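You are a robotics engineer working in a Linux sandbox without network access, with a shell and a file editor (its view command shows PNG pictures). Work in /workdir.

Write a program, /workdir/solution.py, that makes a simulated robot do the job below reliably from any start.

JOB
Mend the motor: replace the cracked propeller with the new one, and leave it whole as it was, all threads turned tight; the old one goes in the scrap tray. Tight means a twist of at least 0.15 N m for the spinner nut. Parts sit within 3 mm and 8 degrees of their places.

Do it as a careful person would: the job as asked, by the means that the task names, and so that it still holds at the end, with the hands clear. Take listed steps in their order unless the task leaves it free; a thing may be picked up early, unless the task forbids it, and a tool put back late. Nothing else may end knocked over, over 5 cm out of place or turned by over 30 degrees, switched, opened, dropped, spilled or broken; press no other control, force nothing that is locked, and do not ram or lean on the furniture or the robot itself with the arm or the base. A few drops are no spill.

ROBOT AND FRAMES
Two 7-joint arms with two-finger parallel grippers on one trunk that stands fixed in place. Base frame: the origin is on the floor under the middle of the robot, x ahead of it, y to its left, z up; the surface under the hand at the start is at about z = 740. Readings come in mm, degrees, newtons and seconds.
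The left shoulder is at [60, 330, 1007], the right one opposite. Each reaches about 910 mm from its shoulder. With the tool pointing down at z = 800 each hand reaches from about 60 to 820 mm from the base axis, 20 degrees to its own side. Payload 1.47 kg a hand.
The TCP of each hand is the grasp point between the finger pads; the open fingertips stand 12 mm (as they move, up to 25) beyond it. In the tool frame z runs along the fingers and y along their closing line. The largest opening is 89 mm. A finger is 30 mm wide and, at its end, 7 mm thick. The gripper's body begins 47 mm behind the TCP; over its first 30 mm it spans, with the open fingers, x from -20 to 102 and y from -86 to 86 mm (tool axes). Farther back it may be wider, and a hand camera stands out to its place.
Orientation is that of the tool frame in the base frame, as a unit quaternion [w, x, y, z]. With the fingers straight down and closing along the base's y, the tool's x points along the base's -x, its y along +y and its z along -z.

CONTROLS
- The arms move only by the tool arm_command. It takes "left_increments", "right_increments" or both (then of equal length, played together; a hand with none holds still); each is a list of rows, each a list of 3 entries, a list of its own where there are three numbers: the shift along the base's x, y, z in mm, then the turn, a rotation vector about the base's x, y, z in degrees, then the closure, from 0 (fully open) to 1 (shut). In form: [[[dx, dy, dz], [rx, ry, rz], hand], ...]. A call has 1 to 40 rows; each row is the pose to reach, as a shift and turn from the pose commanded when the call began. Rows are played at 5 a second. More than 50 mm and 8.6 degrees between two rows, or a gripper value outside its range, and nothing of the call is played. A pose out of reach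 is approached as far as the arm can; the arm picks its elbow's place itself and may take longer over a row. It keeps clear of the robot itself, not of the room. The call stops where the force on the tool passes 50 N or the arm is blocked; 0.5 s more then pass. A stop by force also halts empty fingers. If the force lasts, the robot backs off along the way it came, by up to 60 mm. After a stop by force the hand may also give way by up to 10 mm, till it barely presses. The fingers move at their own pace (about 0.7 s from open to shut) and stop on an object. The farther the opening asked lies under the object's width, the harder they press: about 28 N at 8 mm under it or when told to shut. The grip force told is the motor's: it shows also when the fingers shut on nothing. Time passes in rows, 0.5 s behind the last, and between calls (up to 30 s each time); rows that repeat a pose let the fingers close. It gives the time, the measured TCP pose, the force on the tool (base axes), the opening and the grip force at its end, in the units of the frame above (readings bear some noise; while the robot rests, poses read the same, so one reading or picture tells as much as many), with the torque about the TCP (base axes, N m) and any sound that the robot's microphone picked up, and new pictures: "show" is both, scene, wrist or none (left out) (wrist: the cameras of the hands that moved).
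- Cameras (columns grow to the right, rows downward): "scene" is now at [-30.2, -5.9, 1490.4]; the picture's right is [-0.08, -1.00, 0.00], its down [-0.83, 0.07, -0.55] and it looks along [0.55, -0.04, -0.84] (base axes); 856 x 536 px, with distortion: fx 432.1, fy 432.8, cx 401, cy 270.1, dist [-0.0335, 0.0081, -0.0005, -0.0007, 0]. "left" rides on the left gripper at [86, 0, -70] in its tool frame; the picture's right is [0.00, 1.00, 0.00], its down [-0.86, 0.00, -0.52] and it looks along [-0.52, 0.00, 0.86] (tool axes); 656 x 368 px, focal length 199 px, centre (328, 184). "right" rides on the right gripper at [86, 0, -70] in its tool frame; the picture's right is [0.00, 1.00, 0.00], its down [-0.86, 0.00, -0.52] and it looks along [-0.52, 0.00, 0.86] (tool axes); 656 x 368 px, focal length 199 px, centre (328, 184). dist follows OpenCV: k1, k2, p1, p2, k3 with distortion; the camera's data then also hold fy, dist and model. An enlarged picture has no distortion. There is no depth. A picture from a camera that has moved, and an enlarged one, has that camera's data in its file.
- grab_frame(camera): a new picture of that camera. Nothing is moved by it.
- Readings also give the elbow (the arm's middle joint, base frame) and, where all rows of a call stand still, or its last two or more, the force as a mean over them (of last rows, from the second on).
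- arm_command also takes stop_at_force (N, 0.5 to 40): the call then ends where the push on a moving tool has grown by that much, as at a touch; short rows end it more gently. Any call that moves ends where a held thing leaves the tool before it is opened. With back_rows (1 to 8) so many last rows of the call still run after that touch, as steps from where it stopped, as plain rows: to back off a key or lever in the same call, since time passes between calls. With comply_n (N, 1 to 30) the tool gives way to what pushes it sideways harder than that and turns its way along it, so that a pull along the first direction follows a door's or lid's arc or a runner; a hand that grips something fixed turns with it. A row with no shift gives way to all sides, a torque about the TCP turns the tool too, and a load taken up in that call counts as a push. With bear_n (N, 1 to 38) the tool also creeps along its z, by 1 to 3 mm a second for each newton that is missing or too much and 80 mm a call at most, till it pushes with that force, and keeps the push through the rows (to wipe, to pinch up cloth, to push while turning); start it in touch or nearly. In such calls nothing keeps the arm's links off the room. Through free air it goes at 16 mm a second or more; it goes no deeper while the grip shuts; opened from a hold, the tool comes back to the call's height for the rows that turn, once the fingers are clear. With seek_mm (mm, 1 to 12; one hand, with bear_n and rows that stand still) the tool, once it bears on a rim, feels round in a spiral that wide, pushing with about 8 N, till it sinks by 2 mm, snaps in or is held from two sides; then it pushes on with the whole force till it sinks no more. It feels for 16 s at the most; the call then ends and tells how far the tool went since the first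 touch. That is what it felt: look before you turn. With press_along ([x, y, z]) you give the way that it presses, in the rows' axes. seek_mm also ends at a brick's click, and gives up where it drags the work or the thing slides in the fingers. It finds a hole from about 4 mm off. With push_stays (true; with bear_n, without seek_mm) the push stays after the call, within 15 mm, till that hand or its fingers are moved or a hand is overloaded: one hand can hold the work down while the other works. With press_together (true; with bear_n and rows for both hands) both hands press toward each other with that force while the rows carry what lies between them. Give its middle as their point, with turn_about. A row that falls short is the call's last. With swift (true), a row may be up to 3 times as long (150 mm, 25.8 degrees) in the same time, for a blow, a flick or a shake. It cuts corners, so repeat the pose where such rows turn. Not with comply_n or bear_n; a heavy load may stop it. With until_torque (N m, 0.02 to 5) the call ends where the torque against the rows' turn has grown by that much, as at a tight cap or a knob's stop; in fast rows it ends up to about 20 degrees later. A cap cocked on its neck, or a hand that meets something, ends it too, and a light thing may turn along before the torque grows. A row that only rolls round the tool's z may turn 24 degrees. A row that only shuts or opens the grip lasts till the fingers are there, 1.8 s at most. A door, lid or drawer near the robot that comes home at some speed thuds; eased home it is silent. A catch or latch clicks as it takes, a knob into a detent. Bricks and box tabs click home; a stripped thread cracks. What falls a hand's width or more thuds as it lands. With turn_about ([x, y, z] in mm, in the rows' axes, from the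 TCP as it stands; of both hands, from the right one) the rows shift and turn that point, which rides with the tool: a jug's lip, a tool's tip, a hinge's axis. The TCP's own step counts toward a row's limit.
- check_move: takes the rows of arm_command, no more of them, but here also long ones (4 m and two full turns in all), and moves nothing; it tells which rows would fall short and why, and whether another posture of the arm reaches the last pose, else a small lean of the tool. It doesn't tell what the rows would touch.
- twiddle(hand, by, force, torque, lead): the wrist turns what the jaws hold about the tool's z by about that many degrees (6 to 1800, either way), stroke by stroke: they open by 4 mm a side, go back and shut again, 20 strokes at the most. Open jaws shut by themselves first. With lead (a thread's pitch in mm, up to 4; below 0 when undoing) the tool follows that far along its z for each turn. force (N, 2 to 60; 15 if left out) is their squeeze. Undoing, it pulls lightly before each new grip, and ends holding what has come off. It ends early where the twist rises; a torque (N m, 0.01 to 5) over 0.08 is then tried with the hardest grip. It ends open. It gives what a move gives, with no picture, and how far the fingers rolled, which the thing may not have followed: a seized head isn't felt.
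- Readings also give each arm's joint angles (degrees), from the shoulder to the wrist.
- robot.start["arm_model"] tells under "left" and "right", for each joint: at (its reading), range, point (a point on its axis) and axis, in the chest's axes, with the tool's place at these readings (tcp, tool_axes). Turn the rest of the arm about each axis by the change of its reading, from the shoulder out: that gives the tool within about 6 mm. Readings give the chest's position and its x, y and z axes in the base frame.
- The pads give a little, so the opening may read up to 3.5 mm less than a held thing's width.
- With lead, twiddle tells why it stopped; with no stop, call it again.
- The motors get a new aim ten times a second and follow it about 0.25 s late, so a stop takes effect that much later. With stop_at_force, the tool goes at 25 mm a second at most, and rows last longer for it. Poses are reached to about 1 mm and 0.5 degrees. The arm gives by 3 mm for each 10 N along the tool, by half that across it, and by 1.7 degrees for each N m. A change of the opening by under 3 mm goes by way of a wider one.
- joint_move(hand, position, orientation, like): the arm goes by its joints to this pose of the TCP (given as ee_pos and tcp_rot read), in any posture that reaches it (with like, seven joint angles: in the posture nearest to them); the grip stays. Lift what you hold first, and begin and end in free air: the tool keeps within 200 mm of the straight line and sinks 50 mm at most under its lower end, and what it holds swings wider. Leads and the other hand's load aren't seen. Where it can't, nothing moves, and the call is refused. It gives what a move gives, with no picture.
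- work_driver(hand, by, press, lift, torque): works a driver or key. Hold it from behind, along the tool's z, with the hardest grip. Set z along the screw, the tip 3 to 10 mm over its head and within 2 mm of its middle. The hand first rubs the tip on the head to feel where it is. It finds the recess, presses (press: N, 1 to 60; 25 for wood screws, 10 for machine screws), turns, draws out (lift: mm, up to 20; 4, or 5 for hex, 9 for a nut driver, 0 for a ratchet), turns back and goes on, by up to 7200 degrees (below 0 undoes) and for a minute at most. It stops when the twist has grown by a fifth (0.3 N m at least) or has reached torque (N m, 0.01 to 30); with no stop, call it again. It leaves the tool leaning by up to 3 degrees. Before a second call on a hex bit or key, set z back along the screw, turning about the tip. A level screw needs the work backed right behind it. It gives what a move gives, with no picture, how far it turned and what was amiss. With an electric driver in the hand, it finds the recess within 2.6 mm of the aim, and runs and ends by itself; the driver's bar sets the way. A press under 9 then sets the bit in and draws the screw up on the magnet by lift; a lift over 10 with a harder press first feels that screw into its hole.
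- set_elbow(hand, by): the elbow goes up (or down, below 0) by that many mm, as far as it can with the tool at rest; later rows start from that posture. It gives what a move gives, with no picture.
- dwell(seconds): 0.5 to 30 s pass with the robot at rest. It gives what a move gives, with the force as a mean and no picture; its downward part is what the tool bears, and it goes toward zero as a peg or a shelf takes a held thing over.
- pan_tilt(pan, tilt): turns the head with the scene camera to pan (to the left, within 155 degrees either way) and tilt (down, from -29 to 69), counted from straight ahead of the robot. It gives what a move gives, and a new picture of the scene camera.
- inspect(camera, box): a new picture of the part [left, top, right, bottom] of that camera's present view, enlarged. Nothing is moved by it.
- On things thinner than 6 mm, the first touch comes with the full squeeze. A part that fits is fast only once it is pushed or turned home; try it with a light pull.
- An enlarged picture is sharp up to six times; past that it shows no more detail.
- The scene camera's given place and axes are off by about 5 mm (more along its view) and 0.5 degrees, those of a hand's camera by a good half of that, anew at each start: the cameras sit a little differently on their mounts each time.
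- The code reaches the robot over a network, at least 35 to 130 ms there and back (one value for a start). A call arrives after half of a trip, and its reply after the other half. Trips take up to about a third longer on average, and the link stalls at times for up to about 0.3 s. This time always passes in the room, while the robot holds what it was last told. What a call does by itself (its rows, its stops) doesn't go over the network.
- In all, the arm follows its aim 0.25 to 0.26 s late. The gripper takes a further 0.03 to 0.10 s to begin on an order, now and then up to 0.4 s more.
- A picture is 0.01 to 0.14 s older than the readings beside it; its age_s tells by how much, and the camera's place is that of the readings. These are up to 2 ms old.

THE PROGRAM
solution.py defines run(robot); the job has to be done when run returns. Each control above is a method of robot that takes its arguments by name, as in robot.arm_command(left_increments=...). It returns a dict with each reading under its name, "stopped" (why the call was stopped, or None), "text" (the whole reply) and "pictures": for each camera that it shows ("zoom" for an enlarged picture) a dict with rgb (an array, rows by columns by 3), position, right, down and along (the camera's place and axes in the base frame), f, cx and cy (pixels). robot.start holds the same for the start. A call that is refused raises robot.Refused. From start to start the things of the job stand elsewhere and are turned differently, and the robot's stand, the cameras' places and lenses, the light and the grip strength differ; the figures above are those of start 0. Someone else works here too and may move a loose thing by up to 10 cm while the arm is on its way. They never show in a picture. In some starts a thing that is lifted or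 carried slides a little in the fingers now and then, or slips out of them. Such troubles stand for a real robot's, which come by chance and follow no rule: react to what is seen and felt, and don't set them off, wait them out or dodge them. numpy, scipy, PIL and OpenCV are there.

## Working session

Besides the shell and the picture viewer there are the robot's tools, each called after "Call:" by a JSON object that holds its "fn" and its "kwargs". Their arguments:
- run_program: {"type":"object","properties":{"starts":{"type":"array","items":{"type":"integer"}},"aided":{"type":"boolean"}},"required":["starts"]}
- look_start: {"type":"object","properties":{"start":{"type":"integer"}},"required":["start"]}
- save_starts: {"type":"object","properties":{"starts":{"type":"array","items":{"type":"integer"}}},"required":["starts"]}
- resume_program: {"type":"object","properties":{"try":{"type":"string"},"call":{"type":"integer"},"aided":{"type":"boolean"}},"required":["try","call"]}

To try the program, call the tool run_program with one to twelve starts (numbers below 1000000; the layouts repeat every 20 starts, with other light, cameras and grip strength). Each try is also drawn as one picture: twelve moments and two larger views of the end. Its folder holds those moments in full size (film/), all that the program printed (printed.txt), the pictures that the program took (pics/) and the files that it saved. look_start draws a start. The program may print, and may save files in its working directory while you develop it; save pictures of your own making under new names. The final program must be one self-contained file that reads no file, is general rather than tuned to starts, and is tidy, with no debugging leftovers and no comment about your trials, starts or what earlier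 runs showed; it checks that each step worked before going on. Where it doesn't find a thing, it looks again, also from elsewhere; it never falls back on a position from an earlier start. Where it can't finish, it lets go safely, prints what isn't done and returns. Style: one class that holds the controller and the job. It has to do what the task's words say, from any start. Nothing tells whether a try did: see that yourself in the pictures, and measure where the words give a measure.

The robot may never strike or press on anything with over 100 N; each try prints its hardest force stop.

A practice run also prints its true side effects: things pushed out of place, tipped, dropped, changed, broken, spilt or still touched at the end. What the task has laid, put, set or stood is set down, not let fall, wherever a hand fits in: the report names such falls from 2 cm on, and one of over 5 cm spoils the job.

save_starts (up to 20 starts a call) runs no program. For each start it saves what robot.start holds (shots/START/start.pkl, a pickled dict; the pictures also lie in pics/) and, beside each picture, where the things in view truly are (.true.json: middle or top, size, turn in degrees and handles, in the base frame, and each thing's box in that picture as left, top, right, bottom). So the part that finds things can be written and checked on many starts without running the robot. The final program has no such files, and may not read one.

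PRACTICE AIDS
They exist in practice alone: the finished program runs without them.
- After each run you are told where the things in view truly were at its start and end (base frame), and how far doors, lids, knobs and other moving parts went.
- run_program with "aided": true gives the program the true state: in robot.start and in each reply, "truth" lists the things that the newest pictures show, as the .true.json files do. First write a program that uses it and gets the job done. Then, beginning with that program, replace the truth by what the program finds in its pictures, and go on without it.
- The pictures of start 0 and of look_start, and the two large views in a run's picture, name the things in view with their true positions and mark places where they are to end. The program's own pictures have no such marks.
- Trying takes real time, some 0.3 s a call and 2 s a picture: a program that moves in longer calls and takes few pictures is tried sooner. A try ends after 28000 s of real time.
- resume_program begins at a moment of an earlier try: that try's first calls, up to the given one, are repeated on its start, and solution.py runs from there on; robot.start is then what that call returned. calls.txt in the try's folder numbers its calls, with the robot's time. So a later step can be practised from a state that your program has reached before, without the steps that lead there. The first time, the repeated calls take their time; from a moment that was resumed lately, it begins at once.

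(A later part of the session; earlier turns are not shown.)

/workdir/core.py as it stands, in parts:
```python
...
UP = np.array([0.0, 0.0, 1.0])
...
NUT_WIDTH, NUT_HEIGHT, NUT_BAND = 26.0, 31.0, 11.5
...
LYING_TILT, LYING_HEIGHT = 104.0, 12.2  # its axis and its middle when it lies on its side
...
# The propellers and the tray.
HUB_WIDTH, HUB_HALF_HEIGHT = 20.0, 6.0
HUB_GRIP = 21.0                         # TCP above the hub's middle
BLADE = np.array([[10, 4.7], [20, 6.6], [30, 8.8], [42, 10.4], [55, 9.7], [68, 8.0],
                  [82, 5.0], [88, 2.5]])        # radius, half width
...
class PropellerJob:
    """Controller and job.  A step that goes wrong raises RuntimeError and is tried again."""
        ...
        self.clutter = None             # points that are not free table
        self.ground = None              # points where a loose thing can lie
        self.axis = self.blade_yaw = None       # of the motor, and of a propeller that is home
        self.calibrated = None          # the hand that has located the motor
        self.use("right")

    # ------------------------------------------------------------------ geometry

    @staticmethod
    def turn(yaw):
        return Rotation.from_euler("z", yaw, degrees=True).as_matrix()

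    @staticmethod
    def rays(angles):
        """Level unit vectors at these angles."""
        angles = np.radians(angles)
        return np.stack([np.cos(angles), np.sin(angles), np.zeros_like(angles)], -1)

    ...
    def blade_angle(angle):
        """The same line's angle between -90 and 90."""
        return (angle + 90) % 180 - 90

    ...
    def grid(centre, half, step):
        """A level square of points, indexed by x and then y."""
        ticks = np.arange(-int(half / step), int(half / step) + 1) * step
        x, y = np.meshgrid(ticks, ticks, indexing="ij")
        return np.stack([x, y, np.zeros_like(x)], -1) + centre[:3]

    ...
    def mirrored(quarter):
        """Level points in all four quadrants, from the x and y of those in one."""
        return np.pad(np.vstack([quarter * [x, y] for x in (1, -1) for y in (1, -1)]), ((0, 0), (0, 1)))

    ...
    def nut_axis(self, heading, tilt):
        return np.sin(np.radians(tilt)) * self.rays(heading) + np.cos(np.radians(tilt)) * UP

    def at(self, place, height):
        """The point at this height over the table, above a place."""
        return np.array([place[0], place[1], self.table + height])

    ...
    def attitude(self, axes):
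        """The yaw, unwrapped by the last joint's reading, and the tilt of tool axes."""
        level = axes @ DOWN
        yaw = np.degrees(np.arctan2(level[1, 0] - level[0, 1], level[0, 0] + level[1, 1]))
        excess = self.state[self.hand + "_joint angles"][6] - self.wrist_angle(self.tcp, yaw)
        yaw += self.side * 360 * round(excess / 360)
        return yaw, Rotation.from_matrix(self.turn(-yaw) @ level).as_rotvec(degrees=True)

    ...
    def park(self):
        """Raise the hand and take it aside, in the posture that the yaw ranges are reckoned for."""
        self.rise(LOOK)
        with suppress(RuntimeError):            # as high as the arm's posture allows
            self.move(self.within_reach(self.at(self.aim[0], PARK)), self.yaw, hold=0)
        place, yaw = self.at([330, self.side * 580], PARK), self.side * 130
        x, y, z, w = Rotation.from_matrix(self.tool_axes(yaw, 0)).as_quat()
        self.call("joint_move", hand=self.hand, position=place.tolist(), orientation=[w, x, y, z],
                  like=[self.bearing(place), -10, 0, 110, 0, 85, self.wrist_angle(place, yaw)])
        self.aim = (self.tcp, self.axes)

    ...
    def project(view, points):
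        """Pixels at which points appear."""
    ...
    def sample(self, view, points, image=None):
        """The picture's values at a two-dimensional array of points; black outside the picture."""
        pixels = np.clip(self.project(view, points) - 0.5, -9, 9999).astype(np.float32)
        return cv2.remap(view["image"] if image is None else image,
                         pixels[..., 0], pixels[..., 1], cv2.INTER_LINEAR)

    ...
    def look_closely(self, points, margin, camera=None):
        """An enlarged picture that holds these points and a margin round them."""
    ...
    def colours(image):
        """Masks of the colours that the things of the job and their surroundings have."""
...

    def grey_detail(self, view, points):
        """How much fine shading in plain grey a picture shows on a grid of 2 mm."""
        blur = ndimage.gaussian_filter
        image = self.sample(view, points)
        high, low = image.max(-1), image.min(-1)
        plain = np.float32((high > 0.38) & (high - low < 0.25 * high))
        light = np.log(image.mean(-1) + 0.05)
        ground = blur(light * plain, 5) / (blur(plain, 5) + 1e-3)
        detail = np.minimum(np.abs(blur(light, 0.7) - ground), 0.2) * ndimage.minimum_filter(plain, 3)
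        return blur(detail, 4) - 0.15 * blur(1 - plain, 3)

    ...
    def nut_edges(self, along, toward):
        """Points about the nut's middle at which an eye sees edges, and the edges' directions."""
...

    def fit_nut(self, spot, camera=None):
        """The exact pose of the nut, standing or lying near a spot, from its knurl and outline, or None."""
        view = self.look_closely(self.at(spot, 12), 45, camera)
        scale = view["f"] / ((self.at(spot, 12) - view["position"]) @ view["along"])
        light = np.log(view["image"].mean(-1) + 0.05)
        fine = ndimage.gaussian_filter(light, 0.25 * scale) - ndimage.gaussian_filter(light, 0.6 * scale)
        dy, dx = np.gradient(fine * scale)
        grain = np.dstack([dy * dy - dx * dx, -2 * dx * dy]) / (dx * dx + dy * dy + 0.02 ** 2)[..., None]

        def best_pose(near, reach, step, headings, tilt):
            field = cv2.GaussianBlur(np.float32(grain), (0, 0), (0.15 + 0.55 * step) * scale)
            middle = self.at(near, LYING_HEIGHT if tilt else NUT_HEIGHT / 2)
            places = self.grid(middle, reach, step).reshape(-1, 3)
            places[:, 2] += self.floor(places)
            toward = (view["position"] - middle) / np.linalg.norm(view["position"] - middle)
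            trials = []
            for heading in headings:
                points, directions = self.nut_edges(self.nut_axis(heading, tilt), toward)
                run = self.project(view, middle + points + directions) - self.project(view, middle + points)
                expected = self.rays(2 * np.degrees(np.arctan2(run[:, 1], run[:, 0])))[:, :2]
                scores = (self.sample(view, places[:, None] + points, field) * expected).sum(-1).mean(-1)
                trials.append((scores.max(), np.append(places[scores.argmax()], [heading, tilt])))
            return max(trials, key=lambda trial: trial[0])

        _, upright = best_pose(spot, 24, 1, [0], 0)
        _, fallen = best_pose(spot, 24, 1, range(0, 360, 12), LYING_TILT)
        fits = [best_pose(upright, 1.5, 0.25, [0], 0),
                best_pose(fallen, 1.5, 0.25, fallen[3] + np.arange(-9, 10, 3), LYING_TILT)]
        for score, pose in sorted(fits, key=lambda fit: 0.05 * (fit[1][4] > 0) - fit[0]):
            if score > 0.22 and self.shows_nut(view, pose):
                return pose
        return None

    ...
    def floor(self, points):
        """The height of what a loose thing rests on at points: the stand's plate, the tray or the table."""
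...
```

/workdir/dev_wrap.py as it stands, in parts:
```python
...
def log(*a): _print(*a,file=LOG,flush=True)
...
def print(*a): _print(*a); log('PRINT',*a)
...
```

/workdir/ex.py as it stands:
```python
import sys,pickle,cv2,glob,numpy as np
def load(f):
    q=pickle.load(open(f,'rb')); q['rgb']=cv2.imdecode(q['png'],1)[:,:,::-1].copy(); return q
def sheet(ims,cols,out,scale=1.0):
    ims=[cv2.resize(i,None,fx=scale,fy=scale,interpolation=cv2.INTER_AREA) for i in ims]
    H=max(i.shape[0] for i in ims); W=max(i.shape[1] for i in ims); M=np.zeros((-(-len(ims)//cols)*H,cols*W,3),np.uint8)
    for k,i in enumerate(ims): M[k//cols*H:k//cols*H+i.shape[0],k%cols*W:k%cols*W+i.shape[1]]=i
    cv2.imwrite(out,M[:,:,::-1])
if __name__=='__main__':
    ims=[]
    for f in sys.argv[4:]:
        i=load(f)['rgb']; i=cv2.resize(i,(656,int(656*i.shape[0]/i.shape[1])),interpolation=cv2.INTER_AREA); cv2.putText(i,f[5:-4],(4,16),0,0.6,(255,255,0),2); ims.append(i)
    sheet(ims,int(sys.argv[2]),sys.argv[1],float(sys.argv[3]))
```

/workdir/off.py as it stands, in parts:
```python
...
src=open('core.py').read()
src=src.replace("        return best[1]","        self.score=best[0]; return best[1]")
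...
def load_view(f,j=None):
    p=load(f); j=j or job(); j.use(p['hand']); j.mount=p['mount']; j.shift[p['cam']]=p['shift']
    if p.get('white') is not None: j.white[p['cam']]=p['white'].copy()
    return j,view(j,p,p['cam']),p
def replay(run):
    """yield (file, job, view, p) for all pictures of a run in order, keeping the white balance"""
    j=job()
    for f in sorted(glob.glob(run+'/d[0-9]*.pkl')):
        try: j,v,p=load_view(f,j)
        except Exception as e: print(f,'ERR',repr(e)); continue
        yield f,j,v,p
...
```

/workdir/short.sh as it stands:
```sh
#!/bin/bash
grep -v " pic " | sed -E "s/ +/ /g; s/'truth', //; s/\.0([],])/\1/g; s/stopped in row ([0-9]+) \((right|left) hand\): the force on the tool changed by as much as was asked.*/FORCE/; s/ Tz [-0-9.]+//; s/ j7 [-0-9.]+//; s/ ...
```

View /workdir/tmp/a.png

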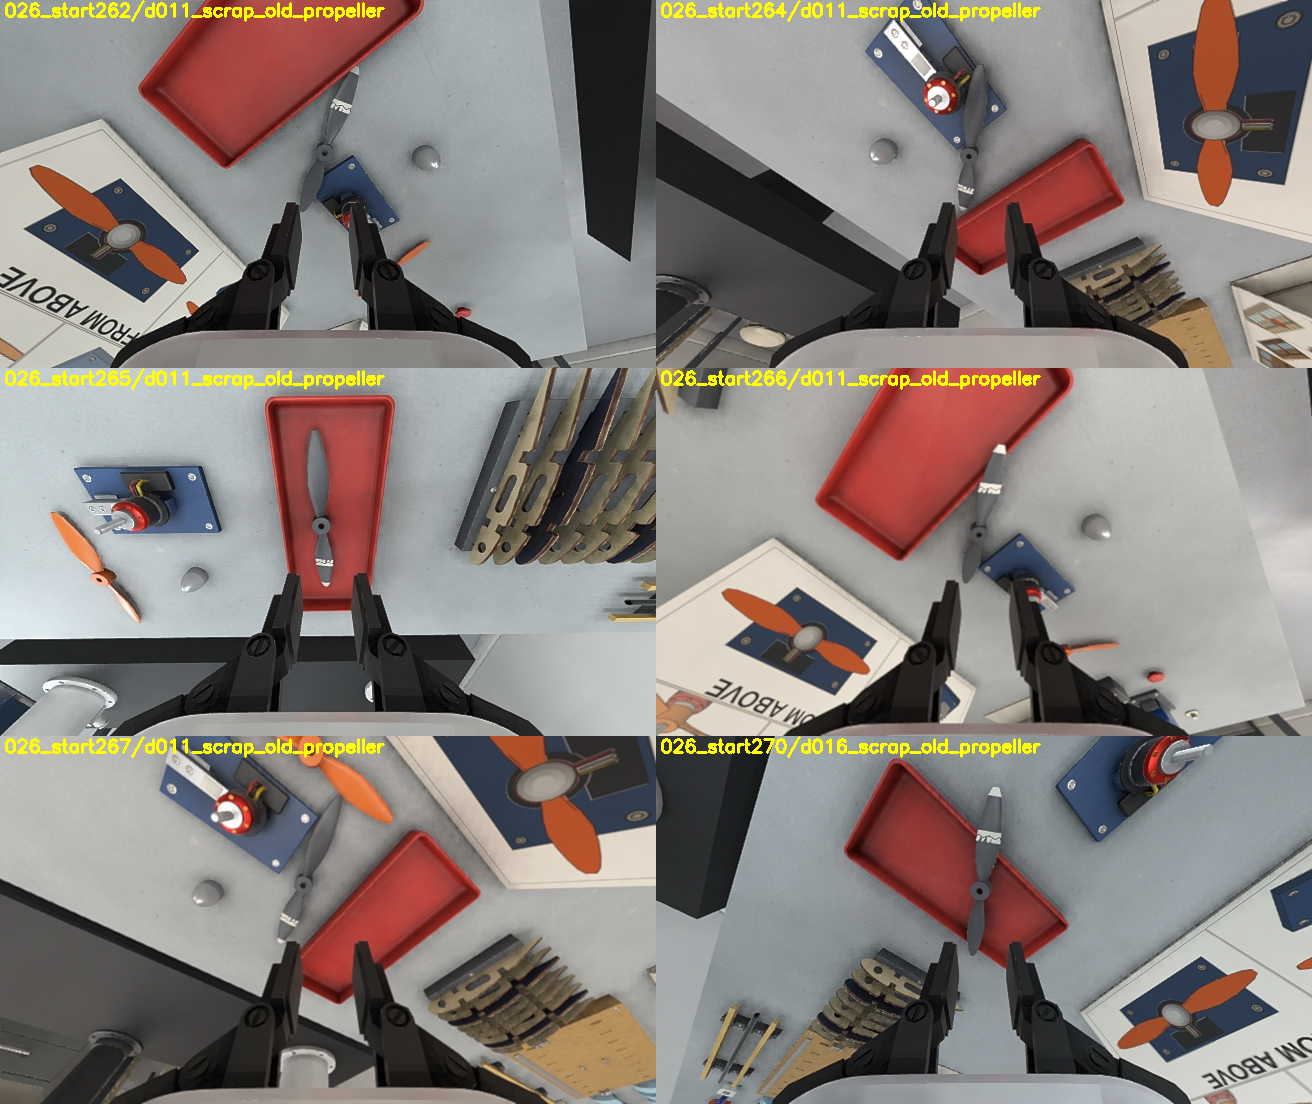

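```bash
cd /workdir && cat > m20.py <<'EOF'
from off import *
ims=[]
for f in sys.argv[1:]:
    j,v,p=load_view(f); t=p['truth']['cracked propeller']; c=np.array(t['centre'],float)
    pts=j.grid(c,110,0.7); im=j.sample(v,pts); m=j.colours(im)
    a=np.uint8(np.clip(im*170,0,255)); b=np.uint8(np.dstack([m['grey'],m['table'],m['hidden']])*255)
    ims+= [a,b]; 
    print(f,p['tcp'],t['centre'],t['tilt'],j.sample(v,(c+np.array([[-60],[-40],[40],[30]])*j.rays(t['yaw']))[None])[0,:,1])
sheet(ims,4,'tmp/a.png')
EOF
grep -E " pic |SEE match cr" runs/026_start267/log.txt | sed -n '11,24p' | cut -c1-80; python3 m20.py runs/026_start267/d01{2,3}_* runs/026_start262/d01{3,4}_* runs/026_start264/d012_* runs/026_start266/d013_* runs/026_start270/d01{7,8}_*
```

```text
  pic 10 right (368, 656) 199.0
  SEE match cracked propeller None 0.45 ('truth', [388.0, -96.0, 746.0], -166.0,
  pic 11 right (368, 656) 199.0
  SEE match cracked propeller [392.9 -96.2 745.8  16. ] 0.60 ('truth', [388.0, -
  pic 12 right (368, 656) 199.0
  SEE match cracked propeller [394.4 -96.2 745.8  16. ] 0.53 ('truth', [388.0, -
  pic 13 right (368, 656) 199.0
  SEE match cracked propeller None 0.45 ('truth', [388.0, -96.0, 746.0], -166.0,
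  pic 14 right (368, 656) 199.0
  SEE match cracked propeller [394.4 -96.2 745.8  16. ] 0.53 ('truth', [388.0, -
  pic 15 right (368, 656) 199.0
  SEE match cracked propeller [389.9 -97.7 745.8  16. ] 0.46 ('truth', [388.0, -
  pic 16 right (368, 656) 199.0
  SEE match cracked propeller None 0.45 ('truth', [388.0, -96.0, 746.0], -166.0,
runs/026_start267/d012_scrap_old_propeller.pkl [393.2 -96.8 885.2] [388.0, -96.0, 746.0] 0 [0.65 0.55 0.62 0.59]
runs/026_start267/d013_scrap_old_propeller.pkl [395.  -95.8 816.8] [388.0, -96.0, 746.0] 0 [0.63 0.46 0.64 0.58]
runs/026_start262/d013_scrap_old_propeller.pkl [457.    4.6 816.8] [453.0, 6.0, 747.0] 4 [0.45 0.41 0.55 0.54]
runs/026_start262/d014_scrap_old_propeller.pkl [461.6   8.7 782.7] [453.0, 6.0, 747.0] 4 [0.41 0.36 0.54 0.54]
runs/026_start264/d012_scrap_old_propeller.pkl [ 491.7 -131.7  817. ] [490.0, -131.0, 750.0] 172 [0.42 0.4  0.49 0.53]
runs/026_start266/d013_scrap_old_propeller.pkl [505.2 -60.1 817.4] [510.0, -58.0, 755.0] 10 [0.5  0.45 0.56 0.56]
runs/026_start270/d017_scrap_old_propeller.pkl [ 398.2 -188.   818. ] [392.0, -180.0, 767.0] 164 [0.45 0.41 0.49 0.47]
runs/026_start270/d018_scrap_old_propeller.pkl [ 418.1 -216.4  883.5] [392.0, -180.0, 767.0] 164 [0.49 0.5  0.64 0.62]
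```

View /workdir/tmp/a.png

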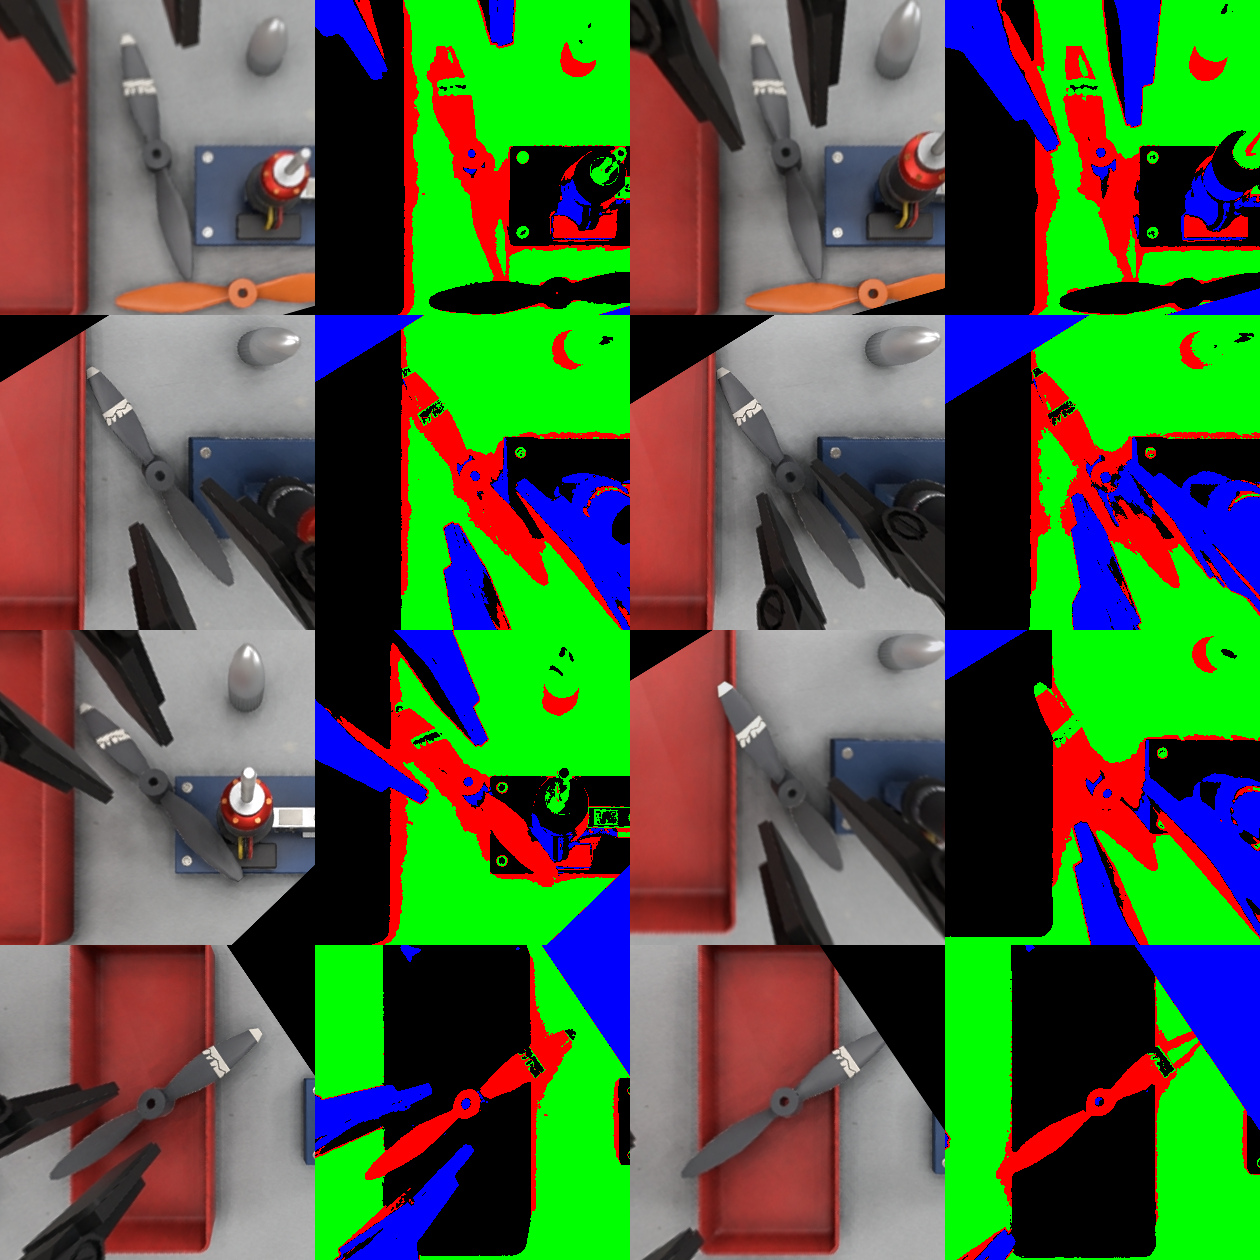

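```bash
cd /workdir && grep -E "DROP|SEE match new|PRINT|AXIS|reach" runs/026_start263/log.txt | sed -n '1,24p' | ./short.sh 330; for s in 260 261 269 271 265; do grep -E "^END" runs/026_start$s/log.txt | ./short.sh 230; done; grep -h "SEE match new" runs/026*/log.txt | grep -o -E "\], -?[0-9.]+, [0-9]+\)" | awk -F', ' '{print $3}' | sort | uniq -c
```

```text
 SEE match new propeller [639.2 128.8 746. 88. ] 0.84 ([636, 132, 746], -94, 0) ERR [ 3.2 -3.2 0. ] 2.0
AXIS left [514.71 -20.23 747.99] 89.925704059361 739.7889903398832 [-0.61 3.03 -2.4 -0.1 0.3 0.23] [-0.61 0.37 0.23] [ 1.88 -6.93 0. ]
AXIS right [514.63 -20.37 748.13] 89.95406944258532 739.8 [-1.59 -1.27 -1.35 0.07 0.32 -0.21] [-0.17 -0.59 0.32] [ 1.88 -6.93 0. ]
AXIS left [514.65 -20.25 748.34] 89.94893680027742 739.8 [-0.56 2.69 -2.4 -0.17 0.33 0.18] [-0.55 0.27 -0.27] [ 1.88 -6.93 0. ]
 SEE match new propeller None 0.50 ([636, 132, 746], -94, 0) 
 SEE match new propeller [635.82 132.73 745.8 88. ] 0.90 ([636, 132, 746], -94, 0) ERR [-0.2 0.7 -0.2] 2.0
 SEE match new propeller [635.82 132.73 745.8 88. ] 0.90 ([636, 132, 746], -94, 0) ERR [-0.2 0.7 -0.2] 2.0
 SEE match new propeller [635.82 132.73 745.8 88. ] 0.90 ([636, 132, 746], -94, 0) ERR [-0.2 0.7 -0.2] 2.0
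DROP new propeller [591.1 76.4 863.6] axis [515. -20.]
PRINT Setback: the new propeller slipped out of the fingers
 SEE match new propeller None 0.50 ([586, 70, 746], -93, 0) 
 SEE match new propeller [585.1 70.4 745.8 88. ] 0.95 ([586, 70, 746], -93, 0) ERR [-0.9 0.4 -0.2] 1.0
 SEE match new propeller [585.1 70.4 745.8 88. ] 0.94 ([586, 70, 746], -93, 0) ERR [-0.9 0.4 -0.2] 1.0
 SEE match new propeller [586.6 71.9 745.8 88. ] 0.95 ([586, 70, 746], -93, 0) ERR [ 0.6 1.9 -0.2] 1.0
DROP new propeller [554.7 31.9 862.9] axis [515. -20.]
PRINT Setback: the new propeller slipped out of the fingers
 SEE match new propeller None 0.50 ([695, 12, 746], -88, 180) 
 SEE match new propeller None 0.50 ([695, 12, 746], -88, 180) 
 SEE match new propeller [694.2 10.9 745.8 92. ] 0.67 ([695, 12, 746], -88, 180) ERR [-0.8 -1.1 -0.2] 0.0
#172 mv l 475.9 [675.4 15.1 965.3] y84.5 [0. 0.] F [-0.3, 0.2, 0.1] o 30.4 0.1 ['left hand out of reach, approached as far as the arm can: row 8 (row 8: the arm is stretched; short by 21.0 mm and 7.0 degrees)']
PRINT Setback: the arm stopped short: out of reach
 SEE match new propeller None 0.50 ([695, 12, 746], -88, 180) 
#180 mv l 493.1 [673.5 9. 965.1] y91.8 [-0.2 0.1] F [0.1, -0.5, 0.6] o 30.6 0.0 ['left hand out of reach, approached as far as the arm can: row 6 (row 6: the arm is stretched; short by 20.0 mm and 0.0 degrees)']
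PRINT Setback: the arm stopped short: out of reach
END [('new propeller', [465, -20, 800], 90, 180), ('spinner nut', [465, -20, 822], 111, 0), ('cracked propeller', [435, -194, 750], 174, 0), ('scrap tray', [433, -194, 752], -90, 0)]
END [('new propeller', [465, -70, 800], 90, 180), ('spinner nut', [465, -70, 822], -72, 0), ('cracked propeller', [438, -246, 750], 178, 0), ('scrap tray', [435, -245, 752], -90, 0)]
END [('new propeller', [515, -120, 800], 90, 180), ('spinner nut', [515, -120, 822], -109, 0), ('cracked propeller', [485, -295, 750], 178, 0), ('scrap tray', [485, -295, 752], -90, 0)]
END [('new propeller', [514, 80, 800], -90, 0), ('spinner nut', [515, 80, 822], -139, 0), ('cracked propeller', [484, -91, 750], 180, 0), ('scrap tray', [486, -99, 752], -90, 0)]
END [('new propeller', [464, -20, 800], -87, 0), ('spinner nut', [465, -20, 822], -109, 0), ('cracked propeller', [434, -207, 750], -177, 0), ('scrap tray', [437, -206, 752], -89, 0)]
     77 0)
      4 175)
      4 178)
      3 179)
     29 180)
      5 2)
```

```bash
cd /workdir && fs=""; for s in 260 268 261 271; do n=$(awk '/STEP fit_new/{d=1} /STEP refit/{d=0} d&&/ pic /&&$6>250{n=$2} END{print n}' runs/026_start$s/log.txt); fs="$fs $(ls runs/026_start$s/d$(printf %03d $n)_*)"; done; echo $fs; python3 - $fs <<'EOF'
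from off import *
ims=[]
for f in sys.argv[1:]:
    j,v,p=load_view(f); t=p['truth']['new propeller']; c=np.array(t['centre'],float)
    g=j.grid(np.zeros(3),95,0.15)[450:820]
    pts=g@j.turn(j.attitude(p['R'])[0]*0+np.degrees(np.arctan2(p['R'][1,0],p['R'][0,0]))+90).T+c
    im=j.sample(v,pts); ims.append(np.uint8(np.clip(im*150,0,255))); print(f,t['tilt'],t['yaw'],v['f'])
sheet(ims,1,'tmp/a.png',0.9)
EOF
```

```text
ls: cannot access 'runs/026_start260/d000_*': No such file or directory
ls: cannot access 'runs/026_start268/d000_*': No such file or directory
ls: cannot access 'runs/026_start261/d000_*': No such file or directory
ls: cannot access 'runs/026_start271/d000_*': No such file or directory
Traceback (most recent call last):
  File "<stdin>", line 8, in <module>
  File "/workdir/ex.py", line 6, in sheet
    H=max(i.shape[0] for i in ims); W=max(i.shape[1] for i in ims); M=np.zeros((-(-len(ims)//cols)*H,cols*W,3),np.uint8)
ValueError: max() iterable argument is empty
```

View /workdir/tmp/a.png

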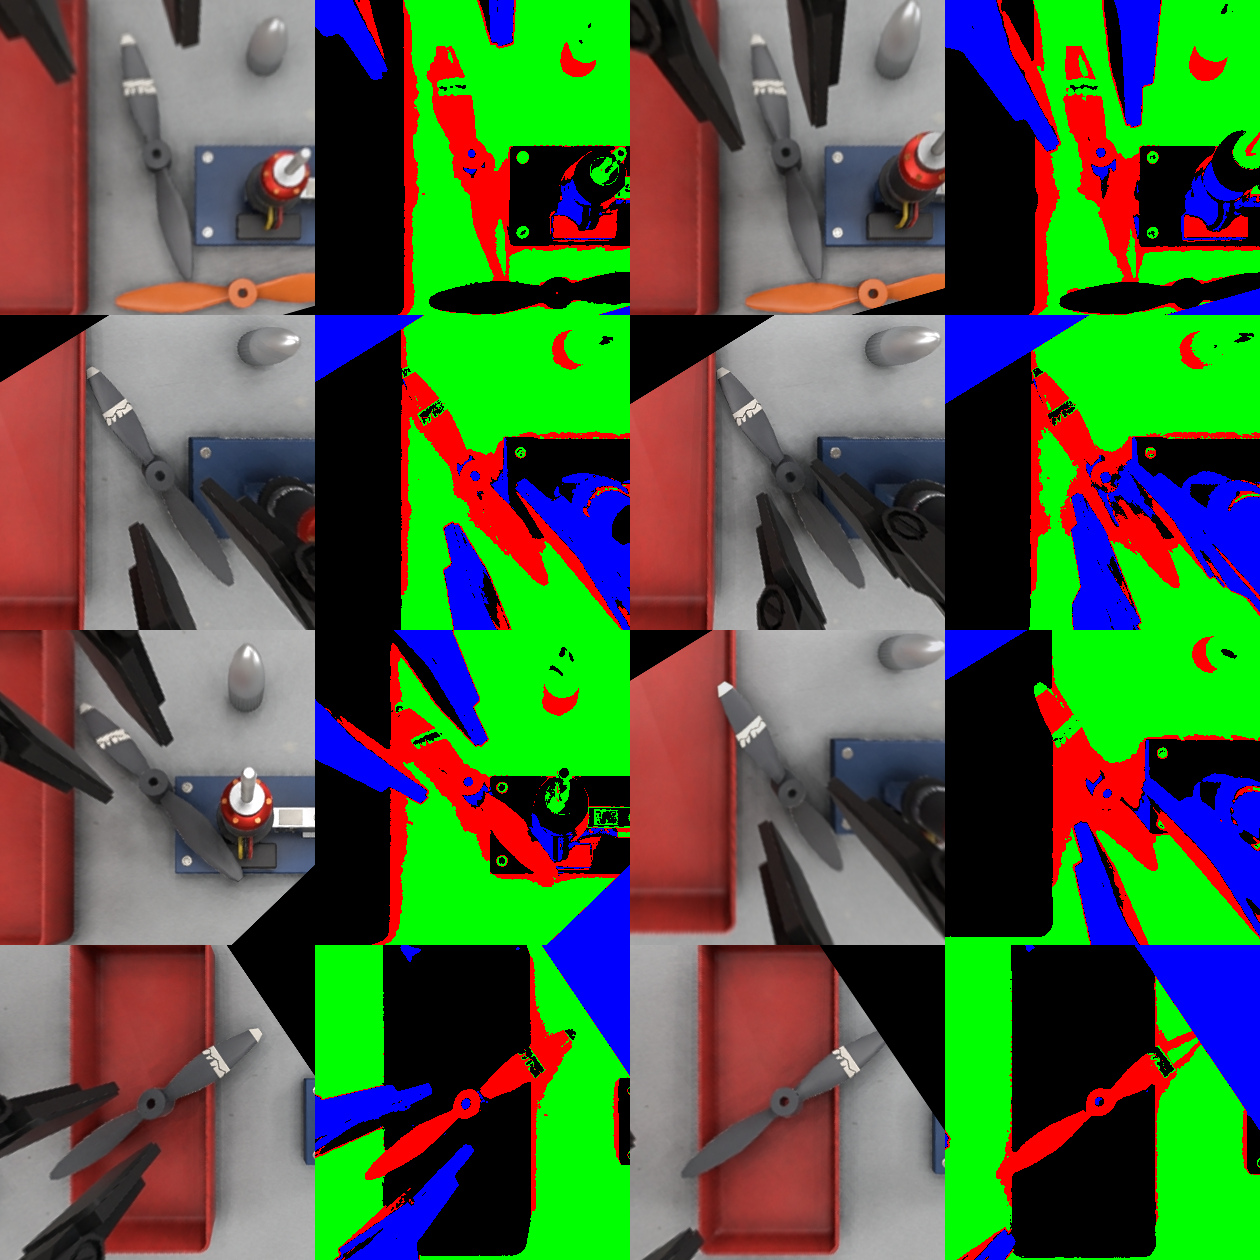

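```bash
cd /workdir && fs=""; for s in 260 268 261 271; do fs="$fs $(ls runs/026_start$s/d*_fit_new_propeller.pkl | tail -1)"; done; python3 - $fs <<'EOF'
from off import *
ims=[]
for f in sys.argv[1:]:
    j,v,p=load_view(f); t=p['truth']['new propeller']; c=np.array(t['centre'],float)
    g=j.grid(np.zeros(3),95,0.15)[510:760]
    pts=g@j.turn(np.degrees(np.arctan2(p['R'][1,0],p['R'][0,0]))+90).T+c
    im=j.sample(v,pts); ims.append(np.uint8(np.clip(im*150,0,255))); print(f,t,v['f'])
sheet(ims,1,'tmp/b.png',0.9)
EOF
```

```text
runs/026_start260/d039_fit_new_propeller.pkl {'name': 'new propeller', 'centre': [465.0, -20.0, 800.0], 'size': [176.0, 21.0, 12.0], 'yaw': 90.0, 'tilt': 180, 'foot_top_z': [794.0, 806.0]} 199.0
runs/026_start268/d018_fit_new_propeller.pkl {'name': 'new propeller', 'centre': [465.0, 30.0, 800.0], 'size': [176.0, 21.0, 12.0], 'yaw': 90.0, 'tilt': 0, 'foot_top_z': [794.0, 806.0]} 199.0
runs/026_start261/d031_fit_new_propeller.pkl {'name': 'new propeller', 'centre': [465.0, -70.0, 800.0], 'size': [176.0, 21.0, 12.0], 'yaw': 90.0, 'tilt': 180, 'foot_top_z': [794.0, 806.0]} 199.0
runs/026_start271/d033_fit_new_propeller.pkl {'name': 'new propeller', 'centre': [514.0, 80.0, 800.0], 'size': [176.0, 21.0, 12.0], 'yaw': -90.0, 'tilt': 0, 'foot_top_z': [794.0, 806.0]} 199.0
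```

View /workdir/tmp/b.png

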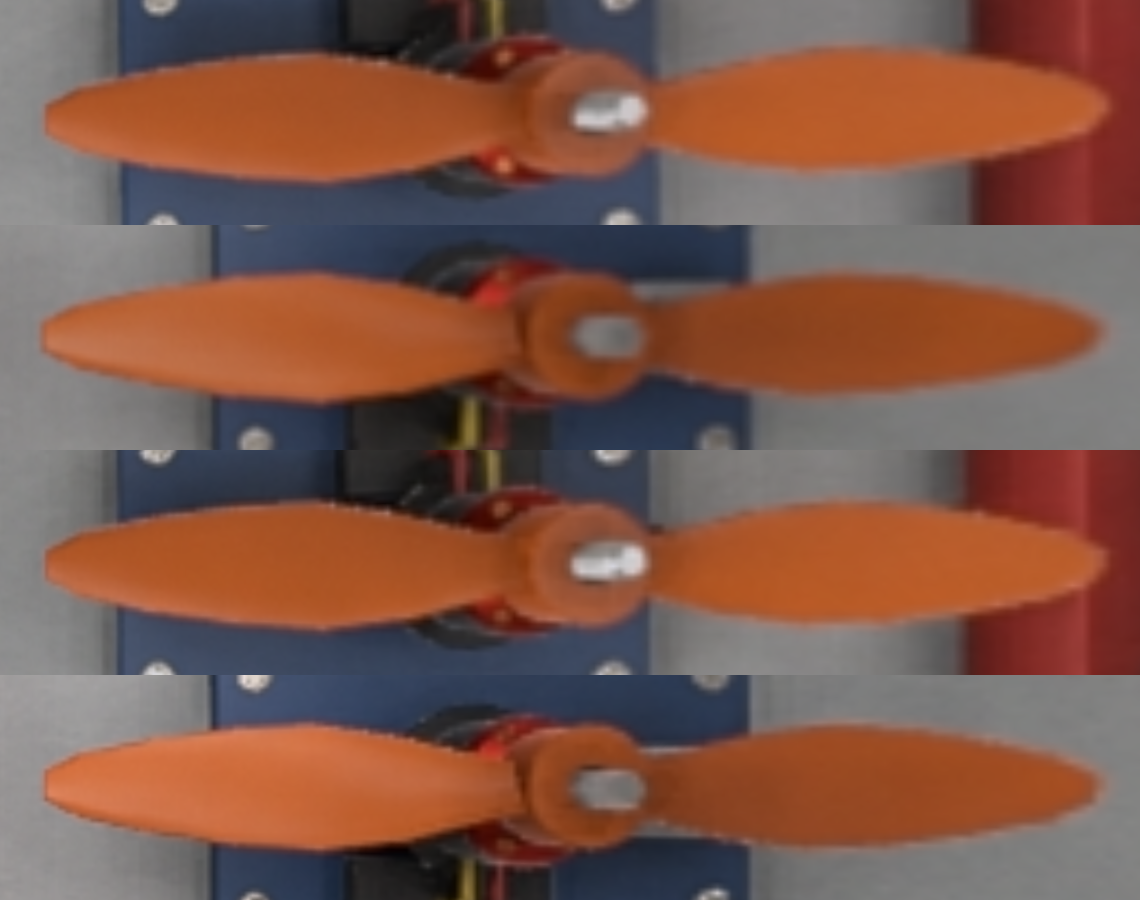

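```bash
cd /workdir && python3 - <<'EOF'
s=open('core.py').read()
def rep(a,b):
    global s
    assert s.count(a)==1,(s.count(a),a); s=s.replace(a,b)
old=s[s.index('    def fit_nut(self, spot, camera=None):'):s.index('        _, upright = best_pose(spot')]
new='''    def fit_nut(self, spot, camera=None):
        """The exact pose of the nut, standing or lying near a spot, from its knurl and outline, or None."""
        view = self.look_for_edges(self.at(spot, 12), camera)

        def best_pose(near, reach, step, headings, tilt):
            middle = self.at(near, LYING_HEIGHT if tilt else NUT_HEIGHT / 2)
            places = self.grid(middle, reach, step).reshape(-1, 3)
            places[:, 2] += self.floor(places)
            toward = (view["position"] - middle) / np.linalg.norm(view["position"] - middle)
            return self.fit_edges(view, places, step, {
                (heading, tilt): self.nut_edges(self.nut_axis(heading, tilt), toward) for heading in headings})

'''
rep(old,new)
rep('''    @staticmethod
    def colours(image):''','''    def look_for_edges(self, spot, camera=None):
        """An enlarged view of a spot, with its edges as vectors at twice their angle."""
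        view = self.look_closely(spot, 45, camera)
        scale = view["f"] / ((spot - view["position"]) @ view["along"])
        light = np.log(view["image"].mean(-1) + 0.05)
        fine = ndimage.gaussian_filter(light, 0.25 * scale) - ndimage.gaussian_filter(light, 0.6 * scale)
        dy, dx = np.gradient(fine * scale)
        edges = np.dstack([dy * dy - dx * dx, -2 * dx * dy]) / (dx * dx + dy * dy + 0.02 ** 2)[..., None]
        return dict(view, scale=scale, edges=np.float32(edges))

    @staticmethod
    def colours(image):''')
rep('''    def grey_detail(self, view, points):''','''    def fit_edges(self, view, places, step, shapes):
        """The best score and pose among places a step apart and shapes, which map angles to edges.

        Edges are points about a place, and the directions of the edges through them.
        """
        field = cv2.GaussianBlur(view["edges"], (0, 0), (0.15 + 0.55 * step) * view["scale"])
        middle, trials = places.mean(0), []
        for angles, (points, directions) in shapes.items():
            run = self.project(view, middle + points + directions) - self.project(view, middle + points)
            expected = self.rays(2 * np.degrees(np.arctan2(run[:, 1], run[:, 0])))[:, :2]
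            scores = (self.sample(view, places[:, None] + points, field) * expected).sum(-1).mean(-1)
            trials.append((scores.max(), np.append(places[scores.argmax()], angles)))
        return max(trials, key=lambda trial: trial[0])

    def fit_hub(self, pose):
        """The exact pose of a propeller that seems to lie so, though it may rest on something, or None."""
        view = self.look_for_edges(pose[:3])
        ring, radii = np.arange(0, 360, 12), np.arange(20, 41, 4.0)
        blade = [self.mirrored(np.c_[r, np.interp(r, *BLADE.T)]) for r in (radii, radii + 1)]
        points = np.vstack([blade[0], *(width / 2 * self.rays(ring) + HUB_HALF_HEIGHT * UP
                                        for width in (HUB_WIDTH, BORE))])
        directions = np.vstack([blade[1] - blade[0], self.rays(ring + 90), self.rays(ring + 90)])
        lifts, twists = self.table + HUB_HALF_HEIGHT + np.arange(0, 30, 5) - pose[2], np.zeros(1)
        for reach, step in ((12, 1), (1.5, 0.25)):
            sight = (view["position"] - pose[:3]) / (view["position"][2] - pose[2])
            places = self.grid(pose, reach, step).reshape(-1, 1, 3) + np.outer(lifts, sight)
            score, pose = self.fit_edges(view, places.reshape(-1, 3), step, {
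                yaw: (points @ self.turn(yaw).T, directions @ self.turn(yaw).T) for yaw in pose[3] + twists})
            lifts, twists = np.arange(-4, 5), np.arange(-6, 7, 2)
        return pose if score > 0.3 else None

    def grey_detail(self, view, points):''')
rep("HUB_WIDTH, HUB_HALF_HEIGHT = 20.0, 6.0","HUB_WIDTH, HUB_HALF_HEIGHT, BORE = 20.0, 6.0, 6.6")
open('core.py','w').write(s)
EOF
cat > m21.py <<'EOF'
import off
from off import *
src2=off.src.replace("        return pose if score > 0.3 else None","        self.score=score; return pose")
exec(src2,off.__dict__)
rng=np.random.default_rng(0); n=0
for run in sys.argv[1:]:
    c=0
    for f in sorted(glob.glob(run+'/d[0-9]*.pkl')):
        q=pickle.load(open(f,'rb'))
        if q['f']<600 or q['cam']=='scene' or 'locate' in f: continue
        for name in('cracked propeller','new propeller'):
            t=q['truth'].get(name)
            if not t or t['centre'][2]>780: continue
            px=off.PropellerJob.project(q,np.array(t['centre'],float))
            if not(80<px[0]<576 and 80<px[1]<290): continue
            j,v,p=load_view(f); j.look_closely=lambda *a,**k:v
            c0=np.array(t['centre'],float); g=c0+(v['position']-c0)*(746-c0[2])/(v['position'][2]-c0[2])
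            t0=time.time(); r=j.fit_hub(np.append(g+np.append(rng.uniform(-5,5,2),0),t['yaw']+rng.uniform(-3,3)))
            print(f[5:-4],name[:3],int(p['tcp'][2]),int(p['f']),t['centre'],t['tilt'],'%.2f'%j.score,(r[:3]-c0).round(1),'%.1f'%j.blade_angle(r[3]-t['yaw']),'%.1fs'%(time.time()-t0)); c+=1
        if c>3: break
EOF
python3 m21.py runs/025_start2* runs/024_start2* 2>&1 | head -50
```

```text
025_start242/d032_refit_nut cra 884 647 [437.0, -92.0, 750.0] 0 0.67 [ 0.3  0.5 -8. ] -0.8 0.3s
025_start242/d042_refit_nut cra 886 625 [437.0, -92.0, 750.0] 0 0.70 [ 0.3  0.3 -6. ] 0.5 0.3s
025_start249/d015_remove_nut new 885 1664 [418.0, -149.0, 746.0] 0 0.65 [1.8 0.3 1. ] -1.7 0.3s
025_start249/d040_remove_nut new 884 1627 [418.0, -149.0, 746.0] 0 0.66 [0.6 0.4 0. ] -3.0 0.2s
025_start249/d063_remove_nut new 884 1627 [418.0, -149.0, 746.0] 0 0.66 [1.6 0.3 1. ] -2.6 0.2s
025_start249/d085_remove_nut new 885 1627 [418.0, -149.0, 746.0] 0 0.65 [1.8 0.3 1. ] -1.8 0.2s
025_start259/d017_remove_nut new 885 938 [455.0, 157.0, 746.0] 0 0.54 [-1.7  0.1 -4. ] -0.8 0.3s
025_start259/d056_refit_nut cra 961 1331 [536.0, -145.0, 750.0] 0 0.57 [-0.4 -3.8 -8. ] 0.9 0.3s
024_start227/d113_refit_nut cra 885 762 [387.0, -168.0, 750.0] 0 0.61 [ 1.5 -3.2 -8. ] -3.0 0.2s
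024_start227/d122_refit_nut cra 965 1002 [387.0, -168.0, 750.0] 0 0.63 [ 1.  -2.3 -8. ] -1.1 0.3s
024_start227/d133_refit_nut cra 884 739 [387.0, -168.0, 750.0] 0 0.60 [ 1.4 -2.8 -8. ] -2.2 0.2s
024_start227/d141_refit_nut cra 965 1002 [387.0, -168.0, 750.0] 0 0.65 [ 1.2 -2.2 -8. ] -1.1 0.3s
024_start228/d040_refit_nut cra 884 795 [430.0, -141.0, 750.0] 0 0.62 [ 4.2 -6.6 -8. ] 4.6 0.3s
024_start228/d088_refit_nut cra 964 950 [430.0, -141.0, 750.0] 0 0.70 [-1.6 -0.1  2. ] 0.9 0.3s
024_start228/d154_refit_nut cra 964 963 [430.0, -141.0, 750.0] 0 0.68 [ 2.2 -0.1 -3. ] -0.7 0.3s
024_start228/d191_refit_nut cra 965 963 [430.0, -141.0, 750.0] 0 0.69 [-2.2  0.1  3. ] 0.7 0.3s
```

```bash
cd /workdir && python3 - <<'EOF'
from off import *
ims=[]
for f,name in [('025_start242/d032_refit_nut','cracked propeller'),('025_start249/d015_remove_nut','new propeller'),('025_start259/d017_remove_nut','new propeller'),('024_start228/d088_refit_nut','cracked propeller'),('024_start227/d113_refit_nut','cracked propeller'),('025_start255/d032_refit_nut','cracked propeller')]:
    j,v,p=load_view('runs/'+f+'.pkl'); t=p['truth'][name]; c=np.array(t['centre'],float)+[0,0,6]
    im=np.uint8(np.clip(j.sample(v,j.grid(c,20,0.1))*190,0,255)).copy()
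    for r in (3.3,10):
        for a in range(0,360,20): cv2.circle(im,(int(200+10*r*np.cos(np.radians(a))),int(200+10*r*np.sin(np.radians(a)))),1,(0,255,0),-1)
    ims.append(im)
sheet(ims,3,'tmp/a.png')
EOF
```

```text
(no output)
```

View /workdir/tmp/a.png

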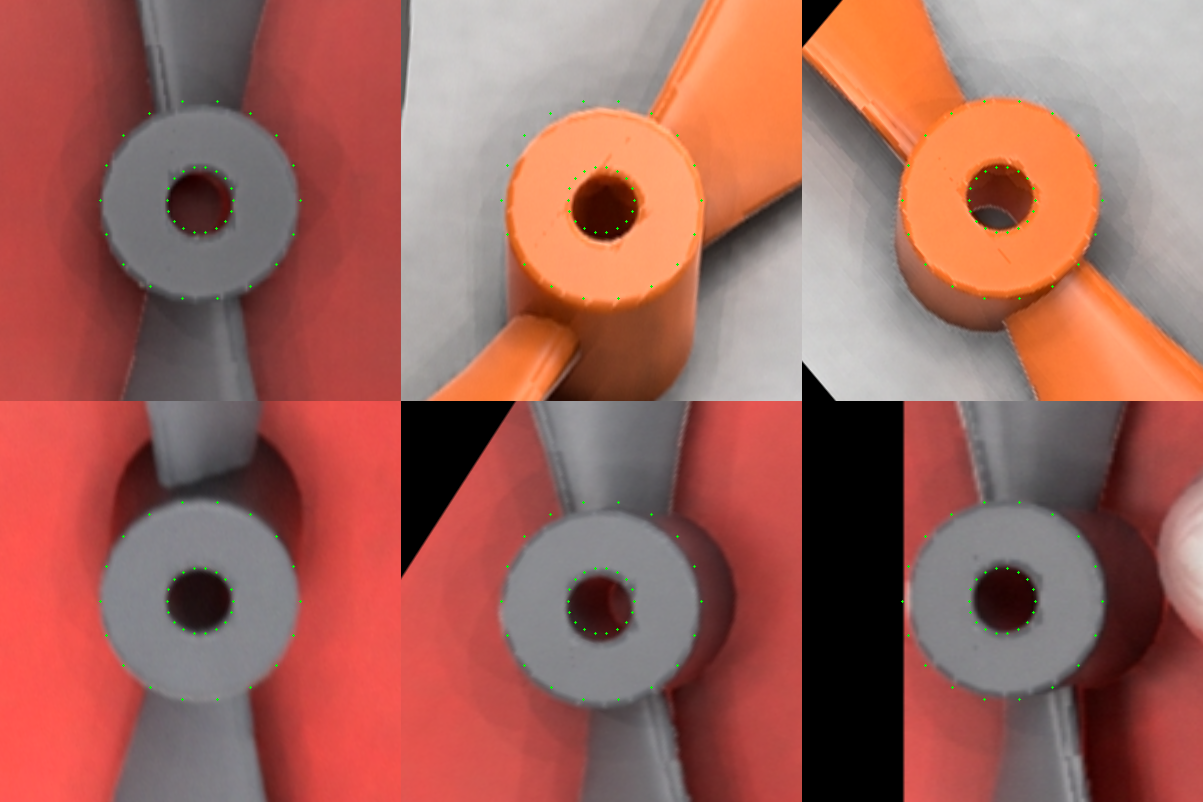

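```bash
cd /workdir && python3 - <<'EOF'
s=open('core.py').read()
def rep(a,b):
    global s
    assert s.count(a)==1,(s.count(a),a); s=s.replace(a,b)
old=s[s.index('    def fit_hub(self, pose):'):s.index('    def grey_detail(self')]
new='''    def fit_hub(self, pose, camera=None):
        """The exact pose of a propeller that seems to lie so, though it may rest on something, or None."""
        view = self.look_for_edges(pose[:3], camera)
        ring, radii = np.arange(0, 360, 12), np.arange(20, 41, 4.0)
        blade = [self.mirrored(np.c_[r, np.interp(r, *BLADE.T)]) for r in (radii, radii + 1)]
        points = np.vstack([blade[0], *(r * self.rays(ring) + HUB_HALF_HEIGHT * UP for r in HUB_FACE)])
        directions = np.vstack([blade[1] - blade[0], self.rays(ring + 90), self.rays(ring + 90)])
        heights = self.table + HUB_HALF_HEIGHT + np.array([0, 10, 20])
        for reach, step, twists in ((14, 1, [0]), (1.5, 0.25, range(-6, 7, 2))):
            sight = (view["position"] - pose[:3]) / (view["position"][2] - pose[2])
            places = self.grid(pose, reach, step).reshape(-1, 1, 3) + np.outer(heights - pose[2], sight)
            score, pose = self.fit_edges(view, places.reshape(-1, 3), step, {
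                yaw: (points @ self.turn(yaw).T, directions @ self.turn(yaw).T) for yaw in pose[3] + twists})
        return pose if score > 0.4 else None

'''
rep(old,new)
rep("HUB_WIDTH, HUB_HALF_HEIGHT, BORE = 20.0, 6.0, 6.6","HUB_WIDTH, HUB_HALF_HEIGHT = 20.0, 6.0\nHUB_FACE = (3.2, 9.75)                  # inner and outer radius")
open('core.py','w').write(s)
EOF
sed -i 's/score > 0.3 else/score > 0.4 else/' m21.py; python3 m21.py runs/025_start2* runs/024_start2* 2>&1 | head -50
```

```text
025_start242/d032_refit_nut cra 884 647 [437.0, -92.0, 750.0] 0 0.66 [ 0.1  0.2 -4. ] -0.8 0.2s
025_start242/d042_refit_nut cra 886 625 [437.0, -92.0, 750.0] 0 0.68 [ 0.1  0.1 -4. ] 0.5 0.2s
025_start249/d015_remove_nut new 885 1664 [418.0, -149.0, 746.0] 0 0.64 [0.6 0.5 0. ] -3.7 0.2s
025_start249/d040_remove_nut new 884 1627 [418.0, -149.0, 746.0] 0 0.66 [0.6 0.4 0. ] -3.0 0.2s
025_start249/d063_remove_nut new 884 1627 [418.0, -149.0, 746.0] 0 0.64 [0.6 0.3 0. ] -2.6 0.2s
025_start249/d085_remove_nut new 885 1627 [418.0, -149.0, 746.0] 0 0.64 [0.8 0.4 0. ] -1.8 0.2s
025_start259/d017_remove_nut new 885 938 [455.0, 157.0, 746.0] 0 0.54 [-0.3 -0.3  0. ] -0.8 0.2s
025_start259/d056_refit_nut cra 961 1331 [536.0, -145.0, 750.0] 0 0.57 [-0.3 -1.9 -4. ] 0.9 0.2s
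024_start227/d113_refit_nut cra 885 762 [387.0, -168.0, 750.0] 0 0.61 [ 1.  -1.4 -4. ] -1.0 0.1s
024_start227/d122_refit_nut cra 965 1002 [387.0, -168.0, 750.0] 0 0.64 [ 0.8 -1.2 -4. ] -1.1 0.1s
024_start227/d133_refit_nut cra 884 739 [387.0, -168.0, 750.0] 0 0.62 [ 1.  -1.4 -4. ] -2.2 0.2s
024_start227/d141_refit_nut cra 965 1002 [387.0, -168.0, 750.0] 0 0.65 [ 1.  -1.1 -4. ] -1.1 0.1s
024_start228/d040_refit_nut cra 884 795 [430.0, -141.0, 750.0] 0 0.62 [ 2.3 -3.7 -4. ] 4.6 0.1s
024_start228/d088_refit_nut cra 964 950 [430.0, -141.0, 750.0] 0 0.69 [-4.6  0.4  6. ] 0.9 0.1s
024_start228/d154_refit_nut cra 964 963 [430.0, -141.0, 750.0] 0 0.69 [-4.5  0.4  6. ] -0.7 0.1s
024_start228/d191_refit_nut cra 965 963 [430.0, -141.0, 750.0] 0 0.70 [-4.4  0.3  6. ] 0.7 0.1s
```

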